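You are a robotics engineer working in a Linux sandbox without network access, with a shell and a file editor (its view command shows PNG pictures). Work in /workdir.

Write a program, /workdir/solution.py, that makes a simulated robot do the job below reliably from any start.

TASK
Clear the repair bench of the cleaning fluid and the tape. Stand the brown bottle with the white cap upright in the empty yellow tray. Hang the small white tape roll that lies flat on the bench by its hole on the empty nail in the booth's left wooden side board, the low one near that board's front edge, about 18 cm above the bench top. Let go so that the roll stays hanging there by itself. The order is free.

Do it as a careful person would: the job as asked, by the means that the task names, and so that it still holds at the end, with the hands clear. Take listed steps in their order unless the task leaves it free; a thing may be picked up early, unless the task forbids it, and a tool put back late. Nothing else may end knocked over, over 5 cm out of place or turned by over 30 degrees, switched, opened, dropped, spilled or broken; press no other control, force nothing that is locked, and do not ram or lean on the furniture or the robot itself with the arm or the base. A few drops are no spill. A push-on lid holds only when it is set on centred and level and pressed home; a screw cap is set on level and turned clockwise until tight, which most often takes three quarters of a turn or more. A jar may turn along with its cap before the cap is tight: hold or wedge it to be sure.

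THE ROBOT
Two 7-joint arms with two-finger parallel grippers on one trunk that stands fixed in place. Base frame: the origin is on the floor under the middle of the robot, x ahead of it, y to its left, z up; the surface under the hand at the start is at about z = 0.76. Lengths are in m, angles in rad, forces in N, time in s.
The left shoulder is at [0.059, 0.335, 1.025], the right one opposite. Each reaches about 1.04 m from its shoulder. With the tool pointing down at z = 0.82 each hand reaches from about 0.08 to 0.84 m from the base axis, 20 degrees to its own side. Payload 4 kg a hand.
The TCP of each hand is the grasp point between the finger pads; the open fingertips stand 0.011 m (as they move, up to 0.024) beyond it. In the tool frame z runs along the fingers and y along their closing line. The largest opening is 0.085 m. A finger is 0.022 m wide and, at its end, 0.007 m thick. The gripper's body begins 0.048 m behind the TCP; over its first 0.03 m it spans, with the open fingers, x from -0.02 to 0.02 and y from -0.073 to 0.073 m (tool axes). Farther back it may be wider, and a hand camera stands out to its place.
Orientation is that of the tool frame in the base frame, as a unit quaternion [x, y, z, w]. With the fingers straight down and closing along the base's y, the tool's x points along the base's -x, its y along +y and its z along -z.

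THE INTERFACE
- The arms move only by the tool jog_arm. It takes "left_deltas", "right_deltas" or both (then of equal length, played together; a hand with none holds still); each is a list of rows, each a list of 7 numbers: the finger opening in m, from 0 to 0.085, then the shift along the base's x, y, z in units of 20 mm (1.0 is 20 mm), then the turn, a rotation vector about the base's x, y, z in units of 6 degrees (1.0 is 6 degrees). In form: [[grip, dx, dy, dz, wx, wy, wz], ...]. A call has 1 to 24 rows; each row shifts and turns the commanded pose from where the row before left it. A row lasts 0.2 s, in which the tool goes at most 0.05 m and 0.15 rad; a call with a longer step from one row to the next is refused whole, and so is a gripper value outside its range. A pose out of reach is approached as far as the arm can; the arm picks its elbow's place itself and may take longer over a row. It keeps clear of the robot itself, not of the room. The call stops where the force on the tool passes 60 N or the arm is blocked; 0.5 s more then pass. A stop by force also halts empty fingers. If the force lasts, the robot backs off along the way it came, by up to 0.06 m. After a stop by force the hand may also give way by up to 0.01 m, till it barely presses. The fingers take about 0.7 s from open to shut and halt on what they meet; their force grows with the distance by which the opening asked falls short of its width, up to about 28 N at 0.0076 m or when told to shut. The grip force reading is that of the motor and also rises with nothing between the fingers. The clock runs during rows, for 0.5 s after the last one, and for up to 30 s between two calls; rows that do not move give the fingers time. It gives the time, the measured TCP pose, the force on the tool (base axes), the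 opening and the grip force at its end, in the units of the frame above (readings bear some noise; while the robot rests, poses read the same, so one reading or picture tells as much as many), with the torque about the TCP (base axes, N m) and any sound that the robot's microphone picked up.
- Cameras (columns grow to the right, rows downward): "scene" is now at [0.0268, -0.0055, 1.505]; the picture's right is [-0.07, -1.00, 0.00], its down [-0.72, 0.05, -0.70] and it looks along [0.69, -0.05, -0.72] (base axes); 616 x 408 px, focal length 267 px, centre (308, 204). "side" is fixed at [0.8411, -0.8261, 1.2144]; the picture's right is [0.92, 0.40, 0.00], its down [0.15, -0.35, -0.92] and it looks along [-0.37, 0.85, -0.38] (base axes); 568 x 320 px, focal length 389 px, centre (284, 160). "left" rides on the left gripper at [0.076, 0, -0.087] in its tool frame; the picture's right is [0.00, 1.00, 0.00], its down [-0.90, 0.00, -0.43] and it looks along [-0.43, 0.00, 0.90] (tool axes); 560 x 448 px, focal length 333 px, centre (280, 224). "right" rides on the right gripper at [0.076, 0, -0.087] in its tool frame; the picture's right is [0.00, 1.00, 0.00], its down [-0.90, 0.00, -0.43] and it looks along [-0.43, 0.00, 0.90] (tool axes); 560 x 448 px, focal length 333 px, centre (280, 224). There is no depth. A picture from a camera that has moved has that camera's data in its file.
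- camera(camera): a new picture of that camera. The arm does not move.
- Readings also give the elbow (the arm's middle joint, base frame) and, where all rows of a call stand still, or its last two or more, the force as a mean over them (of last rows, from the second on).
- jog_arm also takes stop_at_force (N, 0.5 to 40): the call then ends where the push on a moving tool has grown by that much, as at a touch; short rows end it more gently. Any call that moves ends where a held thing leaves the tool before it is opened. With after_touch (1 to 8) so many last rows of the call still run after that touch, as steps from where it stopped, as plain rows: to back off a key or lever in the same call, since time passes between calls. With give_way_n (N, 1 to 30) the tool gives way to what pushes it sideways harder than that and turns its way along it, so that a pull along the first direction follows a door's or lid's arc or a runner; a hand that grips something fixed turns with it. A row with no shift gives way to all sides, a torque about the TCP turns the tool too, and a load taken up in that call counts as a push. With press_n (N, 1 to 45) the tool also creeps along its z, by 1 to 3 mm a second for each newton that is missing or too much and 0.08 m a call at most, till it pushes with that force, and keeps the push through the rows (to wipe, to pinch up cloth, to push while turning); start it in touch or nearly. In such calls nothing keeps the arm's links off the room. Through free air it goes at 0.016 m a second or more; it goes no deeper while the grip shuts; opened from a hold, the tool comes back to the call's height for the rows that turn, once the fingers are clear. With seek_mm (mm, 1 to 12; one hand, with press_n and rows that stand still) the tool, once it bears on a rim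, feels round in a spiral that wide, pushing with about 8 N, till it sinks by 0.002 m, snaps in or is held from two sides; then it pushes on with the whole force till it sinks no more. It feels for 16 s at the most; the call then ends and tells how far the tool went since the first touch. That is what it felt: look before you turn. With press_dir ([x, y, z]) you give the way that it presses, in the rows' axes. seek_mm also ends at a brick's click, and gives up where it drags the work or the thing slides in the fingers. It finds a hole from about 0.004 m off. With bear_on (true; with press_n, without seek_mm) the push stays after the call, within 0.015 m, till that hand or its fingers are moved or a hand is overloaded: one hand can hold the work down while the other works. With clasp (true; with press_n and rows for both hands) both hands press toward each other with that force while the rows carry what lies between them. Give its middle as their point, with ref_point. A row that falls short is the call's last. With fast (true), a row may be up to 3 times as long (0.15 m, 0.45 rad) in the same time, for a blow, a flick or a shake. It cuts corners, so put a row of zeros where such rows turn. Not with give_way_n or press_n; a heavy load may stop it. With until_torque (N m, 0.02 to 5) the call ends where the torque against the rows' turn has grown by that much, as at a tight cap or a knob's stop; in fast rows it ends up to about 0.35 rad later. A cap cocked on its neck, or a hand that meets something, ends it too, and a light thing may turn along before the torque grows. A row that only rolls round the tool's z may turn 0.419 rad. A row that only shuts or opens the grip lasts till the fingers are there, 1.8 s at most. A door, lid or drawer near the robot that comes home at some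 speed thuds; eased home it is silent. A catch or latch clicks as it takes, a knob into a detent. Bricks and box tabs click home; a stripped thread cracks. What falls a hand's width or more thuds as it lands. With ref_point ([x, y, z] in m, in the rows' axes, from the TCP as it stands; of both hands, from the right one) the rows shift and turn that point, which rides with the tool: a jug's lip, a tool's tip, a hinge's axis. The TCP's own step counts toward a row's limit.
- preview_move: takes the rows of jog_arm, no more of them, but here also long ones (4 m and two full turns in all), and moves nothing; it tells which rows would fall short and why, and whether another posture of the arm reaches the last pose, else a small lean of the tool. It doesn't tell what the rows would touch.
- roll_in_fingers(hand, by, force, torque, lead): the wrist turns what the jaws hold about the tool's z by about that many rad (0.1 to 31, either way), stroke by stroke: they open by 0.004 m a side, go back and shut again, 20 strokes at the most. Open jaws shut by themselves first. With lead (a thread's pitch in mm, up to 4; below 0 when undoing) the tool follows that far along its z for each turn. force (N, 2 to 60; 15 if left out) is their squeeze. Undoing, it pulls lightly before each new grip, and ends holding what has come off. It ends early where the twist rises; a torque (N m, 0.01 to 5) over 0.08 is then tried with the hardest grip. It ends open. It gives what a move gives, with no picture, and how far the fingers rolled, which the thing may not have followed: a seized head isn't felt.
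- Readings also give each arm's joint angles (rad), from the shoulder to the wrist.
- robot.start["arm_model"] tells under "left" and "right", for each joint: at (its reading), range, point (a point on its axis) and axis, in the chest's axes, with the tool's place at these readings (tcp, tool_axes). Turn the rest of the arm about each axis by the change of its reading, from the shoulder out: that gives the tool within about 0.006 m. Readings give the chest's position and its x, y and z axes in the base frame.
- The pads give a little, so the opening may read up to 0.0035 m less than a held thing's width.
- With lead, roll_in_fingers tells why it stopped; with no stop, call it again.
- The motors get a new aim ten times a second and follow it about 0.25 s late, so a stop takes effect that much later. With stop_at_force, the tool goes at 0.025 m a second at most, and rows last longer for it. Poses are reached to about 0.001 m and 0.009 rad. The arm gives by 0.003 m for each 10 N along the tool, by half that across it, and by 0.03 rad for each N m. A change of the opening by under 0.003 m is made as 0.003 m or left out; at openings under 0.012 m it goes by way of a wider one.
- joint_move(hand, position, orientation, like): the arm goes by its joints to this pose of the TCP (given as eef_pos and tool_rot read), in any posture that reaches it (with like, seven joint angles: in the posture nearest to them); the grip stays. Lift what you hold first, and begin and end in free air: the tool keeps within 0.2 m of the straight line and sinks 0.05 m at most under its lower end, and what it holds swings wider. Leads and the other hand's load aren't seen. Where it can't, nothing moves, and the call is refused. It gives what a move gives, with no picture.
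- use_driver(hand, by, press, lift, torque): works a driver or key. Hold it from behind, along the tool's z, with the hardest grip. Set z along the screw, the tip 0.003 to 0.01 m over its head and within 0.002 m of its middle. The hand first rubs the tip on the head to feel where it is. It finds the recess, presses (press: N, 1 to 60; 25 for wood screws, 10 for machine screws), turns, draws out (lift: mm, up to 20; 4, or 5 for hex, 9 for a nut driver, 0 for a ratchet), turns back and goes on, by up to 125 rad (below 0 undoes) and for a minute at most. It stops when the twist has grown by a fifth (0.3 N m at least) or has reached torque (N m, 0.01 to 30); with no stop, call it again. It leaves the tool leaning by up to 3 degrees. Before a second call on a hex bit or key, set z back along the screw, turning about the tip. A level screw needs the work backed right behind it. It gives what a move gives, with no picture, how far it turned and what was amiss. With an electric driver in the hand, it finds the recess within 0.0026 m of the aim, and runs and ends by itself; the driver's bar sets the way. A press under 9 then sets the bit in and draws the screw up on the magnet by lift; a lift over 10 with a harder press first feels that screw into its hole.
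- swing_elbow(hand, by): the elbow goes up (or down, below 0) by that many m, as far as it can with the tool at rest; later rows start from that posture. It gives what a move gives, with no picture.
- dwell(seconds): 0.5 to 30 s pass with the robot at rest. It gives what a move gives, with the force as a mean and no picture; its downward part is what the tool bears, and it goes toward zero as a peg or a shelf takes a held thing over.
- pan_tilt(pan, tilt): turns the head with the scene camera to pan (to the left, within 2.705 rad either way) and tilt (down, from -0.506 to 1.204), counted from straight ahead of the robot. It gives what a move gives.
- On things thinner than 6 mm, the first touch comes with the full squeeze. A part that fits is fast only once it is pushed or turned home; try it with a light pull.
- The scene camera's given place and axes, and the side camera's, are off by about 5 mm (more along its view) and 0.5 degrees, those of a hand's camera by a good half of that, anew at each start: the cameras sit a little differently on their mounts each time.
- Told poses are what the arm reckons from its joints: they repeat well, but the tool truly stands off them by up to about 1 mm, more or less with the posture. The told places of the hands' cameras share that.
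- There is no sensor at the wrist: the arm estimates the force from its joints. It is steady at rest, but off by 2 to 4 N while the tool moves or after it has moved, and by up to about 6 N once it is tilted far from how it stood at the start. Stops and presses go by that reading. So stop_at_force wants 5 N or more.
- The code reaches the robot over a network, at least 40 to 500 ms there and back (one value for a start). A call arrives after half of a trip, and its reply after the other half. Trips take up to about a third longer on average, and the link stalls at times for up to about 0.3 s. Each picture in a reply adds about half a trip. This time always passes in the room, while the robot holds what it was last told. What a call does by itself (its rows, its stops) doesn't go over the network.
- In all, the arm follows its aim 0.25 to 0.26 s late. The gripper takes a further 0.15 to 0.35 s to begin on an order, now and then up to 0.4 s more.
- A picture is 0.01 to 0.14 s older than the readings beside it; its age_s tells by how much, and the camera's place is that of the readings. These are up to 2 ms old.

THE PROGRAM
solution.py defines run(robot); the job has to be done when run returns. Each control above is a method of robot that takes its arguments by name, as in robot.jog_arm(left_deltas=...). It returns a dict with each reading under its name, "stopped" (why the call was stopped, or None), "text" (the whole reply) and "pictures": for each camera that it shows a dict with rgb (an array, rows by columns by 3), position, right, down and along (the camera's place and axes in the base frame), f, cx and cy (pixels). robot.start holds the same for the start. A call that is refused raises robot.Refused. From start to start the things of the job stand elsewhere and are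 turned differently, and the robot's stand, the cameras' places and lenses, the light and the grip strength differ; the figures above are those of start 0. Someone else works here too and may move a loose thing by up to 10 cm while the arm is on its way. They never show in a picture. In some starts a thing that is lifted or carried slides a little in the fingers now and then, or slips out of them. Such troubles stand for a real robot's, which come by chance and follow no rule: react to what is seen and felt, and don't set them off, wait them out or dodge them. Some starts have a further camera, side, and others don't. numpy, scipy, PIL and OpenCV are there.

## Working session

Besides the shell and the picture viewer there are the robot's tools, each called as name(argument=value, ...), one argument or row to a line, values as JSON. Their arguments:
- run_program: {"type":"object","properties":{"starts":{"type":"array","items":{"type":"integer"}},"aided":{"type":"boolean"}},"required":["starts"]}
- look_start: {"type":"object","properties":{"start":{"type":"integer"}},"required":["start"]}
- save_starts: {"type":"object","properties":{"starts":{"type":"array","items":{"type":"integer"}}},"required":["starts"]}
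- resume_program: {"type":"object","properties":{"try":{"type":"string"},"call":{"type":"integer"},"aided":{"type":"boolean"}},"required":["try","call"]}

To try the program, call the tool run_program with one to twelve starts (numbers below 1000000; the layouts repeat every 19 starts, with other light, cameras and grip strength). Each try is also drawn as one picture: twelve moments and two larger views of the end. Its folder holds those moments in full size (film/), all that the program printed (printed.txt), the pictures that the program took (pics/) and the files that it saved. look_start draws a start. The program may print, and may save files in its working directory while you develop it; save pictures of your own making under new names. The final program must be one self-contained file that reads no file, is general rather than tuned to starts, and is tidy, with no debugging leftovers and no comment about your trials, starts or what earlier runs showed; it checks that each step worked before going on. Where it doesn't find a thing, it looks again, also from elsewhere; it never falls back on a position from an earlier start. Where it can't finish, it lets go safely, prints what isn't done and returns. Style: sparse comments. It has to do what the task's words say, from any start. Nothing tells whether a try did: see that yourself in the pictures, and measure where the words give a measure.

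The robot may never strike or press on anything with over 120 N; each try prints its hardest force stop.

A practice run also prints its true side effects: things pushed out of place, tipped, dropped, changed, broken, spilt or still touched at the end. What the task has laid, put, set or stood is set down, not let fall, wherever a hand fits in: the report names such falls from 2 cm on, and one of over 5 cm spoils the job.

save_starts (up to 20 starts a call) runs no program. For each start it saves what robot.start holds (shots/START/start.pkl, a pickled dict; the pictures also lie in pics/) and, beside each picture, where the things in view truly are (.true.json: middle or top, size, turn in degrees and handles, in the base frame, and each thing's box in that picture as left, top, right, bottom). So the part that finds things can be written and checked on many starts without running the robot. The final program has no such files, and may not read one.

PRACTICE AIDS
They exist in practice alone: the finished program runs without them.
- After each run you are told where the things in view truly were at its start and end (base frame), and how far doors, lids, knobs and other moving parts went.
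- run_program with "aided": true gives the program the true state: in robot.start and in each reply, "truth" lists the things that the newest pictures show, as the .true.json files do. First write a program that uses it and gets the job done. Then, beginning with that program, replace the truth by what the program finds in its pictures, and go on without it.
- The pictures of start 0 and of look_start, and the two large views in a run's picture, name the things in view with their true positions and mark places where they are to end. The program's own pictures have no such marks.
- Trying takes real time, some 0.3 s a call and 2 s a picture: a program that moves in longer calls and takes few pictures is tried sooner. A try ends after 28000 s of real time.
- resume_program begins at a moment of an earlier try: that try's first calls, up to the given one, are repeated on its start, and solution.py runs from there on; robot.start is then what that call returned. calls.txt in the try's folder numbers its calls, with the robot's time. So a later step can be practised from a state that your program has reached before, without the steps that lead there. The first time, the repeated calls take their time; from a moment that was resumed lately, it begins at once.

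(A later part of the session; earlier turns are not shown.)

```bash
cd /workdir && for s in 008_start36 008_start38 008_start45 007_start31 007_start35; do echo == $s; grep -B7 "slipped" runs/$s/trace.txt | grep "^[0-9]\|true" | tail -5| sed -e 's/ q\[[^]]*\]//' -e 's/  */ /g' | cut -c1-100; done
```

```text
== 008_start36
51 [0.6747 0.0139 0.8283] 45/50 w0.0473 F[-0.8, -1.3, -0.3] 
 true solvent bottle [0.677 0.017 0.855] 1 161.0
53 [0.6748 0.0142 0.8846] 45/50 w0.0473 F[-0.2, -0.7, -2.3] 
 true solvent bottle [0.673 0.024 0.819] 3 161.0
55 [0.6747 0.0147 0.9011] 45/50 w0.0371 F[-1.7, -0.8, -1.4] stopped in row 2 (right hand): the held 
== 008_start38
51 [0.8645 0.1206 0.8282] 45/45 w0.0461 F[0.4, -3.5, 0.5] 
 true solvent bottle [0.872 0.126 0.818] 0 -90.0
53 [0.8641 0.1205 0.8831] 45/45 w0.0372 F[1.3, -2.8, 0.4] stopped in row 6 (right hand): the held th
== 008_start45
132 [ 0.4721 -0.0421 0.7895] 90/110 w0.0319 F[-0.6, -0.3, 1.2] 
 true paper tape roll [ 0.473 -0.05 0.818] 0 -90.0
134 [ 0.4723 -0.0421 0.8398] 90/110 w0.0319 F[-0.4, 0.9, -0.4] 
 true paper tape roll [ 0.475 -0.044 0.767] 0 -75.0
136 [ 0.4716 -0.0416 0.972 ] 90/110 w0.0213 F[-0.3, -0.2, 0.0] stopped in row 6 (right hand): the he
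== 007_start31
92 [0.4743 0.0093 0.7875] 90/110 w0.0319 F[0.9, 0.7, 1.0] 
 true paper tape roll [0.474 0. 0.817] 1 -91.0
94 [0.4741 0.009 0.8372] 90/110 w0.0319 F[0.4, -1.4, -0.9] 
 true paper tape roll [0.478 0.004 0.767] 0 -128.0
95 [0.4739 0.0088 0.9382] 90/110 w0.0209 F[0.5, -0.5, -1.1] stopped in row 5 (right hand): the held 
== 007_start35
151 [ 0.448 -0.0991 0.7898] 90/110 w0.0321 F[-0.2, 0.3, 0.6] 
 true paper tape roll [ 0.448 -0.106 0.816] 0 -93.0
153 [ 0.4481 -0.0993 0.8392] 90/110 w0.0321 F[1.1, 1.4, -2.3] 
 true paper tape roll [ 0.448 -0.104 0.767] 0 -117.0
154 [ 0.4479 -0.099 0.9048] 90/110 w0.0216 F[0.4, 0.3, -1.9] stopped in row 4 (right hand): the held
```

```bash
cd /workdir && ls && wc -l p_*.py final.py && cat p_core.py
```

```text
aided.py
base.py
build.sh
data.py
final.py
keep
lib.py
marg.py
mont.py
p_act.py
p_core.py
p_dev.py
p_see.py
pics
runs
shots
solution.py
start0
t1.py
t2.py
t3.py
t4.py
t5.py
t6.py
t7.py
t_cal.py
tr.sh
util.py
v
   608 p_act.py
   187 p_core.py
    62 p_dev.py
   262 p_see.py
  1057 final.py
  2176 total
"""Stands the cleaning-fluid bottle in the yellow tray and hangs the tape roll on its nail."""
import cv2
import numpy as np
from scipy import ndimage, optimize, sparse
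from scipy.spatial.transform import Rotation

UP = np.array([0.0, 0.0, 1.0])
BENCH_GUESS = 0.76
BOTTLE_R, BOTTLE_H, CAP_R, CAP_H = 0.024, 0.119, 0.0145, 0.020
ROLL_R, HOLE_R, ROLL_H = 0.016, 0.013, 0.014
TRAY_HALF, TRAY_H, TRAY_WALL, TRAY_FLOOR = np.array([0.059, 0.041]), 0.020, 0.004, 0.003
NAIL_HEIGHT = 0.18


def unit(v):
    v = np.asarray(v, float)
    return v / np.linalg.norm(v, axis=-1, keepdims=True)


def heading(deg):
    a = np.radians(deg)
    return np.array([np.cos(a), np.sin(a), 0.0])


def bearing(v):
    return float(np.degrees(np.arctan2(v[1], v[0])))


def aim(azimuth, pitch):
    """Tool axes that point along the azimuth, pitched down, with the camera underneath."""
    ahead, p = heading(azimuth), np.radians(pitch)
    z = ahead * np.cos(p) - UP * np.sin(p)
    x = -ahead * np.sin(p) - UP * np.cos(p)
    return np.column_stack([x, np.cross(z, x), z])


def tip_reach(width):
    """How far the fingertips stand beyond the TCP at this opening."""
    return np.sqrt(0.0572 ** 2 - (width / 2 - 0.005) ** 2) - 0.0322


def grid(*axes):
    return np.stack(np.meshgrid(*axes, indexing="ij"), -1)


def ramp(x, low, high):
    return np.clip((x - low) / (high - low), 0, 1)


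class View:
    """A picture with its camera's geometry; mount is a correction in the tool's axes."""

    def __init__(self, picture, tool=None, width=0.085):
        self.rgb = np.asarray(picture["rgb"])
        self.f, self.centre = picture["f"], np.array([picture["cx"], picture["cy"]]) - 0.5
        axes = np.column_stack([picture[k] for k in ("right", "down", "along")])
        self.told = np.array(picture["position"], float), Rotation.from_matrix(axes).as_matrix()
        self.tool, self.width = tool, width
        self.origin, self.axes = self.told
        self.clear = np.ones(self.rgb.shape[:2], np.float32)
        if tool is not None:
            self.hide_fingers()
        rgb = cv2.GaussianBlur(self.rgb.astype(np.float32), (0, 0), 0.8) + 4
        r, g, b = cv2.split(np.log(rgb))
        rg, gb, light = r - g, g - b, g - np.median(g[self.clear > 0])
        self.pale, self.cool, self.light = b, b - r, light
        self.amber = ramp(rg - gb / 2, 0.28, 0.48) * ramp(light, 0.2, -0.1) * ramp(light + rg, 1.1, 0.8)
        self.yellow = ramp(gb - rg, 0.2, 0.4) * ramp(rg, 0.0, 0.1)
        self.white = ramp(light, 0.1, 0.45) * ramp(np.abs(b - r), 0.35, 0.2)
        self.cap = self.white - self.amber
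        self.wood = ramp(rg, 0.17, 0.29) * ramp(gb, 0.14, 0.26)

    def remount(self, mount):
        R = self.tool[1]
        self.origin = self.told[0] + R @ mount[:3]
        self.axes = Rotation.from_rotvec(R @ mount[3:]).as_matrix() @ self.told[1]

    def hide(self, points, margin=0):
        hull = cv2.convexHull(np.clip(self.project(points), -5e3, 5e3).astype(np.int32))
        cv2.fillConvexPoly(self.clear, hull, 0)
        if margin:
            cv2.polylines(self.clear, [hull], True, 0, 2 * margin)

    def hide_fingers(self, slack=0.004):
        p, R = self.tool
        self.clear[:] = 1
        inner, tip = self.width / 2 - slack, tip_reach(self.width) + slack
        for side in (-1, 1):
            pad = grid([-0.011 - slack, 0.011 + slack], [inner, inner + 0.008 + 2 * slack], [tip - 0.045, tip])
            link = np.vstack([grid([-0.02, 0.02], [inner, inner + 0.03], [tip - 0.04]).reshape(-1, 3),
                              grid([-0.02, 0.02], [0.01, 0.08], [-0.06]).reshape(-1, 3)])
            for part in (pad.reshape(-1, 3), link):
                self.hide(p + (part * [1, side, 1]) @ R.T)

    def project(self, points):
        q = (np.asarray(points) - self.origin) @ self.axes
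        return self.centre + self.f * q[..., :2] / np.maximum(q[..., 2:], 1e-4)

    def rays(self, pixels):
        q = (np.asarray(pixels, float) - self.centre) / self.f
        return unit(np.concatenate([q, np.ones_like(q[..., :1])], -1) @ self.axes.T)

    def on_plane(self, pixels, point, normal=UP):
        d = self.rays(pixels)
        return self.origin + d * ((point - self.origin) @ normal / (d @ normal))[..., None]

    def sample(self, image, points):
        """The image's values at these 3-D points; 0 outside the picture."""
        uv = np.clip(self.project(points), -9, 9999).astype(np.float32)
        count = uv.size // 2
        flat = np.resize(uv, (-(-count // 512), 512, 2))
        out = cv2.remap(image, flat, None, cv2.INTER_LINEAR, borderMode=cv2.BORDER_CONSTANT)
        return out.reshape((-1,) + image.shape[2:])[:count].reshape(uv.shape[:-1] + image.shape[2:])


def triangulate(origins, rays, index):
    """The points nearest to the rays that share an index, and each ray's angular miss."""
    across = np.eye(3) - rays[:, :, None] * rays[:, None, :]
    A = np.tile(1e-9 * np.eye(3), (index.max() + 1, 1, 1))
    b = np.zeros((len(A), 3, 1))
    np.add.at(A, index, across)
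    np.add.at(b, index, across @ origins[:, :, None])
    points = np.linalg.solve(A, b)[..., 0]
    return points, unit(points[index] - origins) - rays


def track_features(views):
    """Features seen in several views, as arrays of view number, pixel and track number."""
    sift, found = cv2.SIFT_create(2500, contrastThreshold=0.015), []
    for v in views:
        grey = cv2.cvtColor(v.rgb, cv2.COLOR_RGB2GRAY)
        grey = cv2.createCLAHE(2.0, (4, 4)).apply(grey)
        keys, marks = sift.detectAndCompute(grey, (v.clear > 0).astype(np.uint8))
        found.append((np.array([k.pt for k in keys]).reshape(-1, 2) - 0.25, marks))
    first = np.cumsum([0] + [len(px) for px, _ in found])
    links = []
    for i, a in enumerate(views):
        for j, b in enumerate(views[:i]):
            if min(len(found[i][0]), len(found[j][0])) < 2 or np.linalg.norm(a.origin - b.origin) < 0.04:
                continue
            pairs = cv2.BFMatcher().knnMatch(found[i][1], found[j][1], 2)
            m = np.array([(p.queryIdx, p.trainIdx) for p, q in pairs if p.distance < 0.8 * q.distance])
            if len(m):
                rays = np.vstack([a.rays(found[i][0][m[:, 0]]), b.rays(found[j][0][m[:, 1]])])
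                origins = np.repeat([a.origin, b.origin], len(m), 0)
                _, miss = triangulate(origins, rays, np.tile(np.arange(len(m)), 2))
                good = np.linalg.norm(miss, axis=1).reshape(2, -1).max(0) < 0.025
                links.append(m[good] + first[[i, j]])
    links = np.vstack(links)
    graph = sparse.coo_matrix((np.ones(len(links)), links.T), (first[-1], first[-1]))
    track = sparse.csgraph.connected_components(graph, directed=False)[1]
    used = np.unique(links)
    owner = np.repeat(np.arange(len(views)), np.diff(first))
    return owner[used], np.vstack([px for px, _ in found])[used], track[used]


def calibrate(views):
    """Finds how the hand camera really sits on its mount, and the features' places."""
    owner, pixels, track = track_features(views)
    spread = np.array([0.003] * 3 + [0.005] * 3)

    def solve(mount):
        origins, rays = np.empty((len(owner), 3)), np.empty((len(owner), 3))
        for k, v in enumerate(views):
            v.remount(mount)
            origins[owner == k], rays[owner == k] = v.origin, v.rays(pixels[owner == k])
        points, miss = triangulate(origins, rays, track)
        return points, miss * views[0].f

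    x = np.zeros(6)
    for gate in (12.0, 3.0, 1.5):
        track = np.unique(track, return_inverse=True)[1]
        miss = np.linalg.norm(solve(x * spread)[1], axis=1)
        keep = ~np.isin(track, track[miss > gate])
        owner, pixels = owner[keep], pixels[keep]
        track = np.unique(track[keep], return_inverse=True)[1]
        x = optimize.least_squares(lambda x: np.append(solve(x * spread)[1], x), x,
                                   loss="cauchy", f_scale=gate / 3, max_nfev=25).x
    return x * spread, solve(x * spread)[0]


def bench_height(points):
    z = points[np.abs(points[:, 2] - BENCH_GUESS) < 0.04, 2]
    if len(z) < 20:
        return BENCH_GUESS
    peak = z[np.argmax((np.abs(z[:, None] - z) < 0.0015).sum(1))]
    return float(np.median(z[np.abs(z - peak) < 0.003]))
```

```bash
cd /workdir && cat p_see.py
```

```text
def climb(score, x, steps, halvings=4):
    """Pattern search for the highest score."""
    x, steps = np.array(x, float), np.diag(np.array(steps, float))
    steps = steps[steps.any(1)]
    moves = np.array([*steps] + [a + sign * b for k, a in enumerate(steps) for b in steps[:k] for sign in (-1, 1)])
    best = score(x)
    for _ in range(halvings + 1):
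        for _ in range(12):
            before = best
            for move in np.vstack([moves, -moves]):
                value = score(x + move)
                if value > best + 1e-6:
                    x, best = x + move, value
            if best == before:
                break
        moves = moves / 2
    return x, best


def circle(axis, count=24):
    e = unit(np.cross(axis, [1.0, 0, 0] if abs(axis[0]) < 0.9 else UP))
    t = np.linspace(0, 2 * np.pi, count, endpoint=False)[:, None]
    return np.cos(t) * e + np.sin(t) * np.cross(axis, e)


def blobs(view, image, min_pixels):
    _, labels, stats, _ = cv2.connectedComponentsWithStats((image * view.clear > 0.5).astype(np.uint8))
    order = np.argsort(-stats[1:, 4])[:10] + 1
    return [np.argwhere(labels == k)[:, ::-1] for k in order if stats[k, 4] >= min_pixels]


def outline_match(view, parts, margin):
    """How well convex parts (points, colour, weight; far to near) show their colours, with the
    first part's colour absent around them; and the share of them that is in sight."""
    depth = (np.vstack([p for p, _, _ in parts]) - view.origin) @ view.axes[:, 2]
    if depth.min() < 0.02:
        return 0.0, 0.0
    hulls = [cv2.convexHull(view.project(p).astype(np.float32))[:, 0] for p, _, _ in parts]
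    band, corners = int(np.ceil(margin * view.f / depth.mean())), np.vstack(hulls)
    low = np.maximum(corners.min(0).astype(int) - band - 1, 0)
    high = np.minimum(corners.max(0).astype(int) + band + 2, view.clear.shape[::-1])
    if (high - low).min() < 2:
        return 0.0, 0.0
    box = np.s_[low[1]:high[1], low[0]:high[0]]
    labels, clear = np.zeros(view.clear[box].shape, np.uint8), view.clear[box] > 0
    shapes = [np.round((h - low) * 16).astype(np.int32) for h in hulls]
    cv2.polylines(labels, shapes, True, 99, 2 * band, shift=4)
    for k, shape in enumerate(shapes):
        cv2.fillConvexPoly(labels, shape, k + 1, shift=4)
    labels *= clear
    around = parts[0][1][box][labels == 99]
    score = -around.sum() / (around.size + 1)
    for k, (_, colour, weight) in enumerate(parts):
        inside = colour[box][labels == k + 1]
        score += weight * inside.sum() / (inside.size + 0.005 * cv2.contourArea(hulls[k]) + 1)
    return float(score), np.count_nonzero(labels % 99) / (cv2.contourArea(cv2.convexHull(corners)) + 1)


def agreement(matches):
    """The mean score of the views that have the thing in sight."""
    score, seen = np.array(matches).T
    weight = ramp(seen, 0.08, 0.2) if len(seen) == 1 else ramp(seen, 0.2, 0.6)
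    return float(score @ weight / (weight.sum() + 0.1))


class Bottle:
    def __init__(self, foot, axis=UP):
        self.foot, self.axis = np.array(foot, float), axis
        self.upright = axis[2] > 0.9

    def section(self, *profile):
        ring = circle(self.axis, 16)
        return np.vstack([self.foot + h * self.axis + r * ring for h, r in profile])

    def hull(self, grow=0.0):
        r = BOTTLE_R + grow
        return self.section((-grow, r), (0.088, r), (BOTTLE_H + grow, CAP_R + grow))

    def match(self, view):
        r, neck = BOTTLE_R - 0.0012, BOTTLE_H - CAP_H
        parts = [(self.section((0, r - 0.002), (0.014, r)), view.amber, 0.1),
                 (self.section((0.014, r), (0.060, r)), view.amber, 0.0),
                 (self.section((0.060, r), (0.078, r), (0.090, 0.019), (neck, 0.013)), view.amber, 0.6),
                 (self.section((neck, CAP_R), (BOTTLE_H, CAP_R)), view.cap, 0.3)]
        level = (view.origin - self.foot) @ self.axis
        order = np.argsort(-np.abs(level - np.array([0.007, 0.037, 0.08, 0.109])))
        parts = [parts[k] for k in order]
        return outline_match(view, [(parts[0][0][:1], view.amber, 0.0)] + parts, 0.005)


def fit_bottle(views, start, halvings=4, rise=0.0):
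    """Shifts (and, lying, turns) the bottle to where it fits the views best; rise is the step in height."""
    middle = start.foot + start.axis * BOTTLE_H / 2

    def posed(x):
        axis = UP if start.upright else heading(bearing(start.axis) + x[2])
        return Bottle(middle + [x[0], x[1], x[2] * start.upright] - axis * BOTTLE_H / 2, axis)

    x, score = climb(lambda x: agreement([posed(x).match(v) for v in views]), np.zeros(3),
                     [0.008, 0.008, rise if start.upright else 10], halvings)
    return posed(x), score


def fit_held_bottle(view, foot):
    """Where the foot is if the bottle has slid along its axis, and the score."""
    feet = foot - np.arange(-0.02, 0.045, 0.001)[:, None] * UP
    scores = [Bottle(f).match(view)[0] for f in feet]
    return feet[np.argmax(scores)], max(scores)


def find_bottle(views, bench):
    seeds = []
    for view in views:
        for pixels in blobs(view, view.amber, 40):
            for rise, axes, along in ((0.075, [UP], 0.075), (0.05, [UP], 0.05),
                                      (BOTTLE_R, [heading(a) for a in range(0, 360, 30)], 0.075)):
                spot = view.on_plane(pixels.mean(0), UP * (bench + rise))
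                if on_bench(spot):
                    seeds += [Bottle(spot - axis * along, axis) for axis in axes]
    seeds.sort(key=lambda b: -agreement([b.match(v) for v in views]))
    seeds = [b for b in seeds if b.upright][:4] + [b for b in seeds if not b.upright][:3]
    fits = [fit_bottle(views, b, 1) for b in seeds]
    if not fits:
        return None, 0.0
    return fit_bottle(views, max(fits, key=lambda f: f[1] + 0.05 * f[0].upright)[0])


def on_bench(p):
    return 0.15 < p[0] < 1.1 and abs(p[1]) < 0.8


class Tray:
    def __init__(self, middle, turn):
        self.middle, self.turn = np.array(middle, float), turn
        self.axes = np.array([heading(turn), heading(turn + 90)])

    def room(self, point):
        """The distance from a point inside to the nearest wall."""
        return float((TRAY_HALF - TRAY_WALL - np.abs(self.axes @ (point - self.middle))).min())

    def match(self, view):
        """Goes by the walls, as the floor is glossy."""
        signs = grid([-1, 1], [-1, 1]).reshape(-1, 2)
        foot, rim, floor = (self.middle + h * UP + signs * (TRAY_HALF - inset) @ self.axes
                            for h, inset in ((0, 0.002), (TRAY_H, 0.0005), (TRAY_FLOOR, 0.007)))
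        return outline_match(view, [(np.vstack([foot, rim]), view.yellow, 1.0), (floor, view.yellow, 0.0)], 0.008)


def fit_tray(views, start, halvings=4):
    def posed(x):
        return Tray(start.middle + [x[0], x[1], 0], start.turn + x[2])

    x, score = climb(lambda x: agreement([posed(x).match(v) for v in views]), np.zeros(3), [0.008, 0.008, 8], halvings)
    return posed(x), score


def find_tray(views, bench):
    seeds = []
    for view in views:
        for pixels in blobs(view, view.yellow, 300):
            spots = view.on_plane(pixels, UP * (bench + TRAY_H / 2))[:, :2]
            middle, size, _ = cv2.minAreaRect(spots.astype(np.float32))
            if on_bench(middle) and 0.05 < max(size) < 0.2:
                seeds += [Tray([*middle, bench], turn) for turn in range(0, 180, 20)]
    seeds.sort(key=lambda t: -agreement([t.match(v) for v in views]))
    fits = [fit_tray(views, t, 1) for t in seeds[:5]]
    if not fits:
        return None, 0.0
    return fit_tray(views, max(fits, key=lambda f: f[1])[0])


def ring_match(view, middles, axis):
    """For each of these middles of the roll: how clearly its near face shows as a pale ring."""
    middles = np.asarray(middles, float)
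    side = np.sign((view.origin - middles) @ axis)[..., None]
    faces, spokes = (middles + side * axis * ROLL_H / 2)[..., None, :], circle(axis)
    wall, edge = (ROLL_R + HOLE_R) / 2, 0.0032
    inner, ring, outer = (view.sample(view.pale, faces + spokes * (wall + d)) for d in (-edge, 0, edge))
    clear_in, clear_out = (view.sample(view.clear, faces + spokes * (wall + d)) > 0.99 for d in (0, edge))
    total = (np.tanh((ring - inner) / 0.4) * clear_in + np.tanh((ring - outer) / 0.4) * clear_out).sum(-1)
    return total / np.maximum(clear_in.sum(-1) + clear_out.sum(-1), 1.2 * len(spokes))


def fit_roll(views, middle, axis, reach):
    """Searches within reach (across, across, along the axis) of a middle."""
    across = circle(axis, 4)[:2]
    basis = np.vstack([across, axis])
    for span, step in ((np.array(reach), 0.001), (np.minimum(reach, 0.001), 0.00025)):
        options = middle + grid(*(np.arange(-s, s + 1e-6, step) for s in span)).reshape(-1, 3) @ basis
        scores = np.mean([ring_match(v, options, axis) for v in views], 0)
        middle = options[scores.argmax()]
    return middle, float(scores.max())


def find_flat_roll(view, bench, near=None, within=0.15):
    """The best place for a roll lying flat, and its score."""
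    step, wall = 0.001, (ROLL_R + HOLE_R) / 2
    low, high = ([0.2, -0.7], [1.0, 0.5]) if near is None else (near[:2] - within, near[:2] + within)
    plane = grid(np.arange(low[0], high[0], step), np.arange(low[1], high[1], step), [bench + ROLL_H])[:, :, 0]
    pale, clear = view.sample(view.pale, plane), view.sample(view.clear, plane) > 0.99
    rough = np.zeros_like(pale)
    for spoke in circle(UP, 12):
        inner, ring, outer = (np.round(-spoke[:2] * r / step).astype(int) for r in (0.009, wall, 0.02))
        on = np.roll(pale, ring, (0, 1))
        contrast = sum(np.tanh((on - np.roll(pale, d, (0, 1))) / 0.4) for d in (inner, outer))
        rough += contrast * np.roll(clear, outer, (0, 1)) * clear
    peaks = np.argwhere((rough == ndimage.maximum_filter(rough, 15)) & (rough > 4))
    peaks = sorted(map(tuple, peaks), key=lambda p: -rough[p])[:6]
    fits = [fit_roll([view], plane[p] - UP * ROLL_H / 2, UP, (0.002, 0.002, 0)) for p in peaks]
    return max(fits, key=lambda f: f[1], default=(None, 0.0))


def edge_match(view, feet):
    """For upright lines on these feet: wood on their right and none on their left."""
    right = unit(np.cross(feet - view.origin, UP))[..., None, :]
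    line = feet[..., None, :] + np.linspace(0.03, 0.33, 16)[:, None] * UP
    clear = view.sample(view.clear, line) > 0.99
    contrast = sum(view.sample(view.wood, line + d * right) - view.sample(view.wood, line - d * right)
                   for d in (0.001, 0.003, 0.008)) / 3
    return (contrast * clear).sum(-1) / np.maximum(clear.sum(-1), 6)


def find_board(views, bench):
    """The foot of the left side board's front edge, and its score in the second-best view."""
    foot = np.array([0.65, 0.25, bench])
    for span, step, power in ((0.3, 0.004, 2), (0.024, 0.001, 1)):
        offsets = np.arange(-span, span + 1e-6, step)
        feet = foot + grid(offsets, offsets, [0.0]).reshape(-1, 3)
        scores = np.array([edge_match(v, feet) for v in views])
        best = (np.maximum(scores, 0) ** power).sum(0).argmax()
        foot = feet[best]
    return foot, float(np.sort(scores[:, best])[-2])


def steel_specks(view, distance):
    """Small, dull spots that are greyer than all that lies around them."""
    size = int(0.011 * view.f / distance) | 1
    cool = cv2.GaussianBlur(view.cool, (0, 0), 0.0005 * view.f / distance)
    ground = np.maximum.reduce([cv2.morphologyEx(cool, cv2.MORPH_OPEN, np.ones(shape, np.uint8))
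                                for shape in ((size, 1), (1, size))])
    glare = cv2.dilate(ramp(view.light, 0.75, 0.95), np.ones((size // 2, size // 2), np.uint8))
    return np.minimum(cool - ground, 0.3) * (1 - glare) * view.clear


def find_nail(views, corner):
    """The tip of the nail: of the specks of steel that all views agree on, the farthest off the board."""
    step = 0.001
    space = corner + grid(np.arange(0.025, 0.16, step), -np.arange(-0.006, 0.056, step),
                          NAIL_HEIGHT + np.arange(-0.025, 0.025, step))
    middle = corner + [0.08, -0.02, NAIL_HEIGHT]
    votes = [v.sample(steel_specks(v, np.linalg.norm(v.origin - middle)), space) for v in views]
    score = ndimage.gaussian_filter(np.exp(np.mean(np.log(np.array(votes) + 0.01), 0)) - 0.01, 0.8)
    peaks = np.argwhere((score == ndimage.maximum_filter(score, 9)) & (score > 0.02))
    peaks = [p for p in map(tuple, peaks) if 0.016 < corner[1] - space[p][1] < 0.05]
    if not peaks:
        return None, 0.0
    strongest = max(score[p] for p in peaks)
    best = min((p for p in peaks if score[p] > 0.5 * strongest), key=lambda p: space[p][1])
    close = (np.linalg.norm(space - space[best], axis=-1) < 0.006) * np.maximum(score - 0.7 * score[best], 0)
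    return np.tensordot(close, space, 3) / close.sum(), float(score[best])
```

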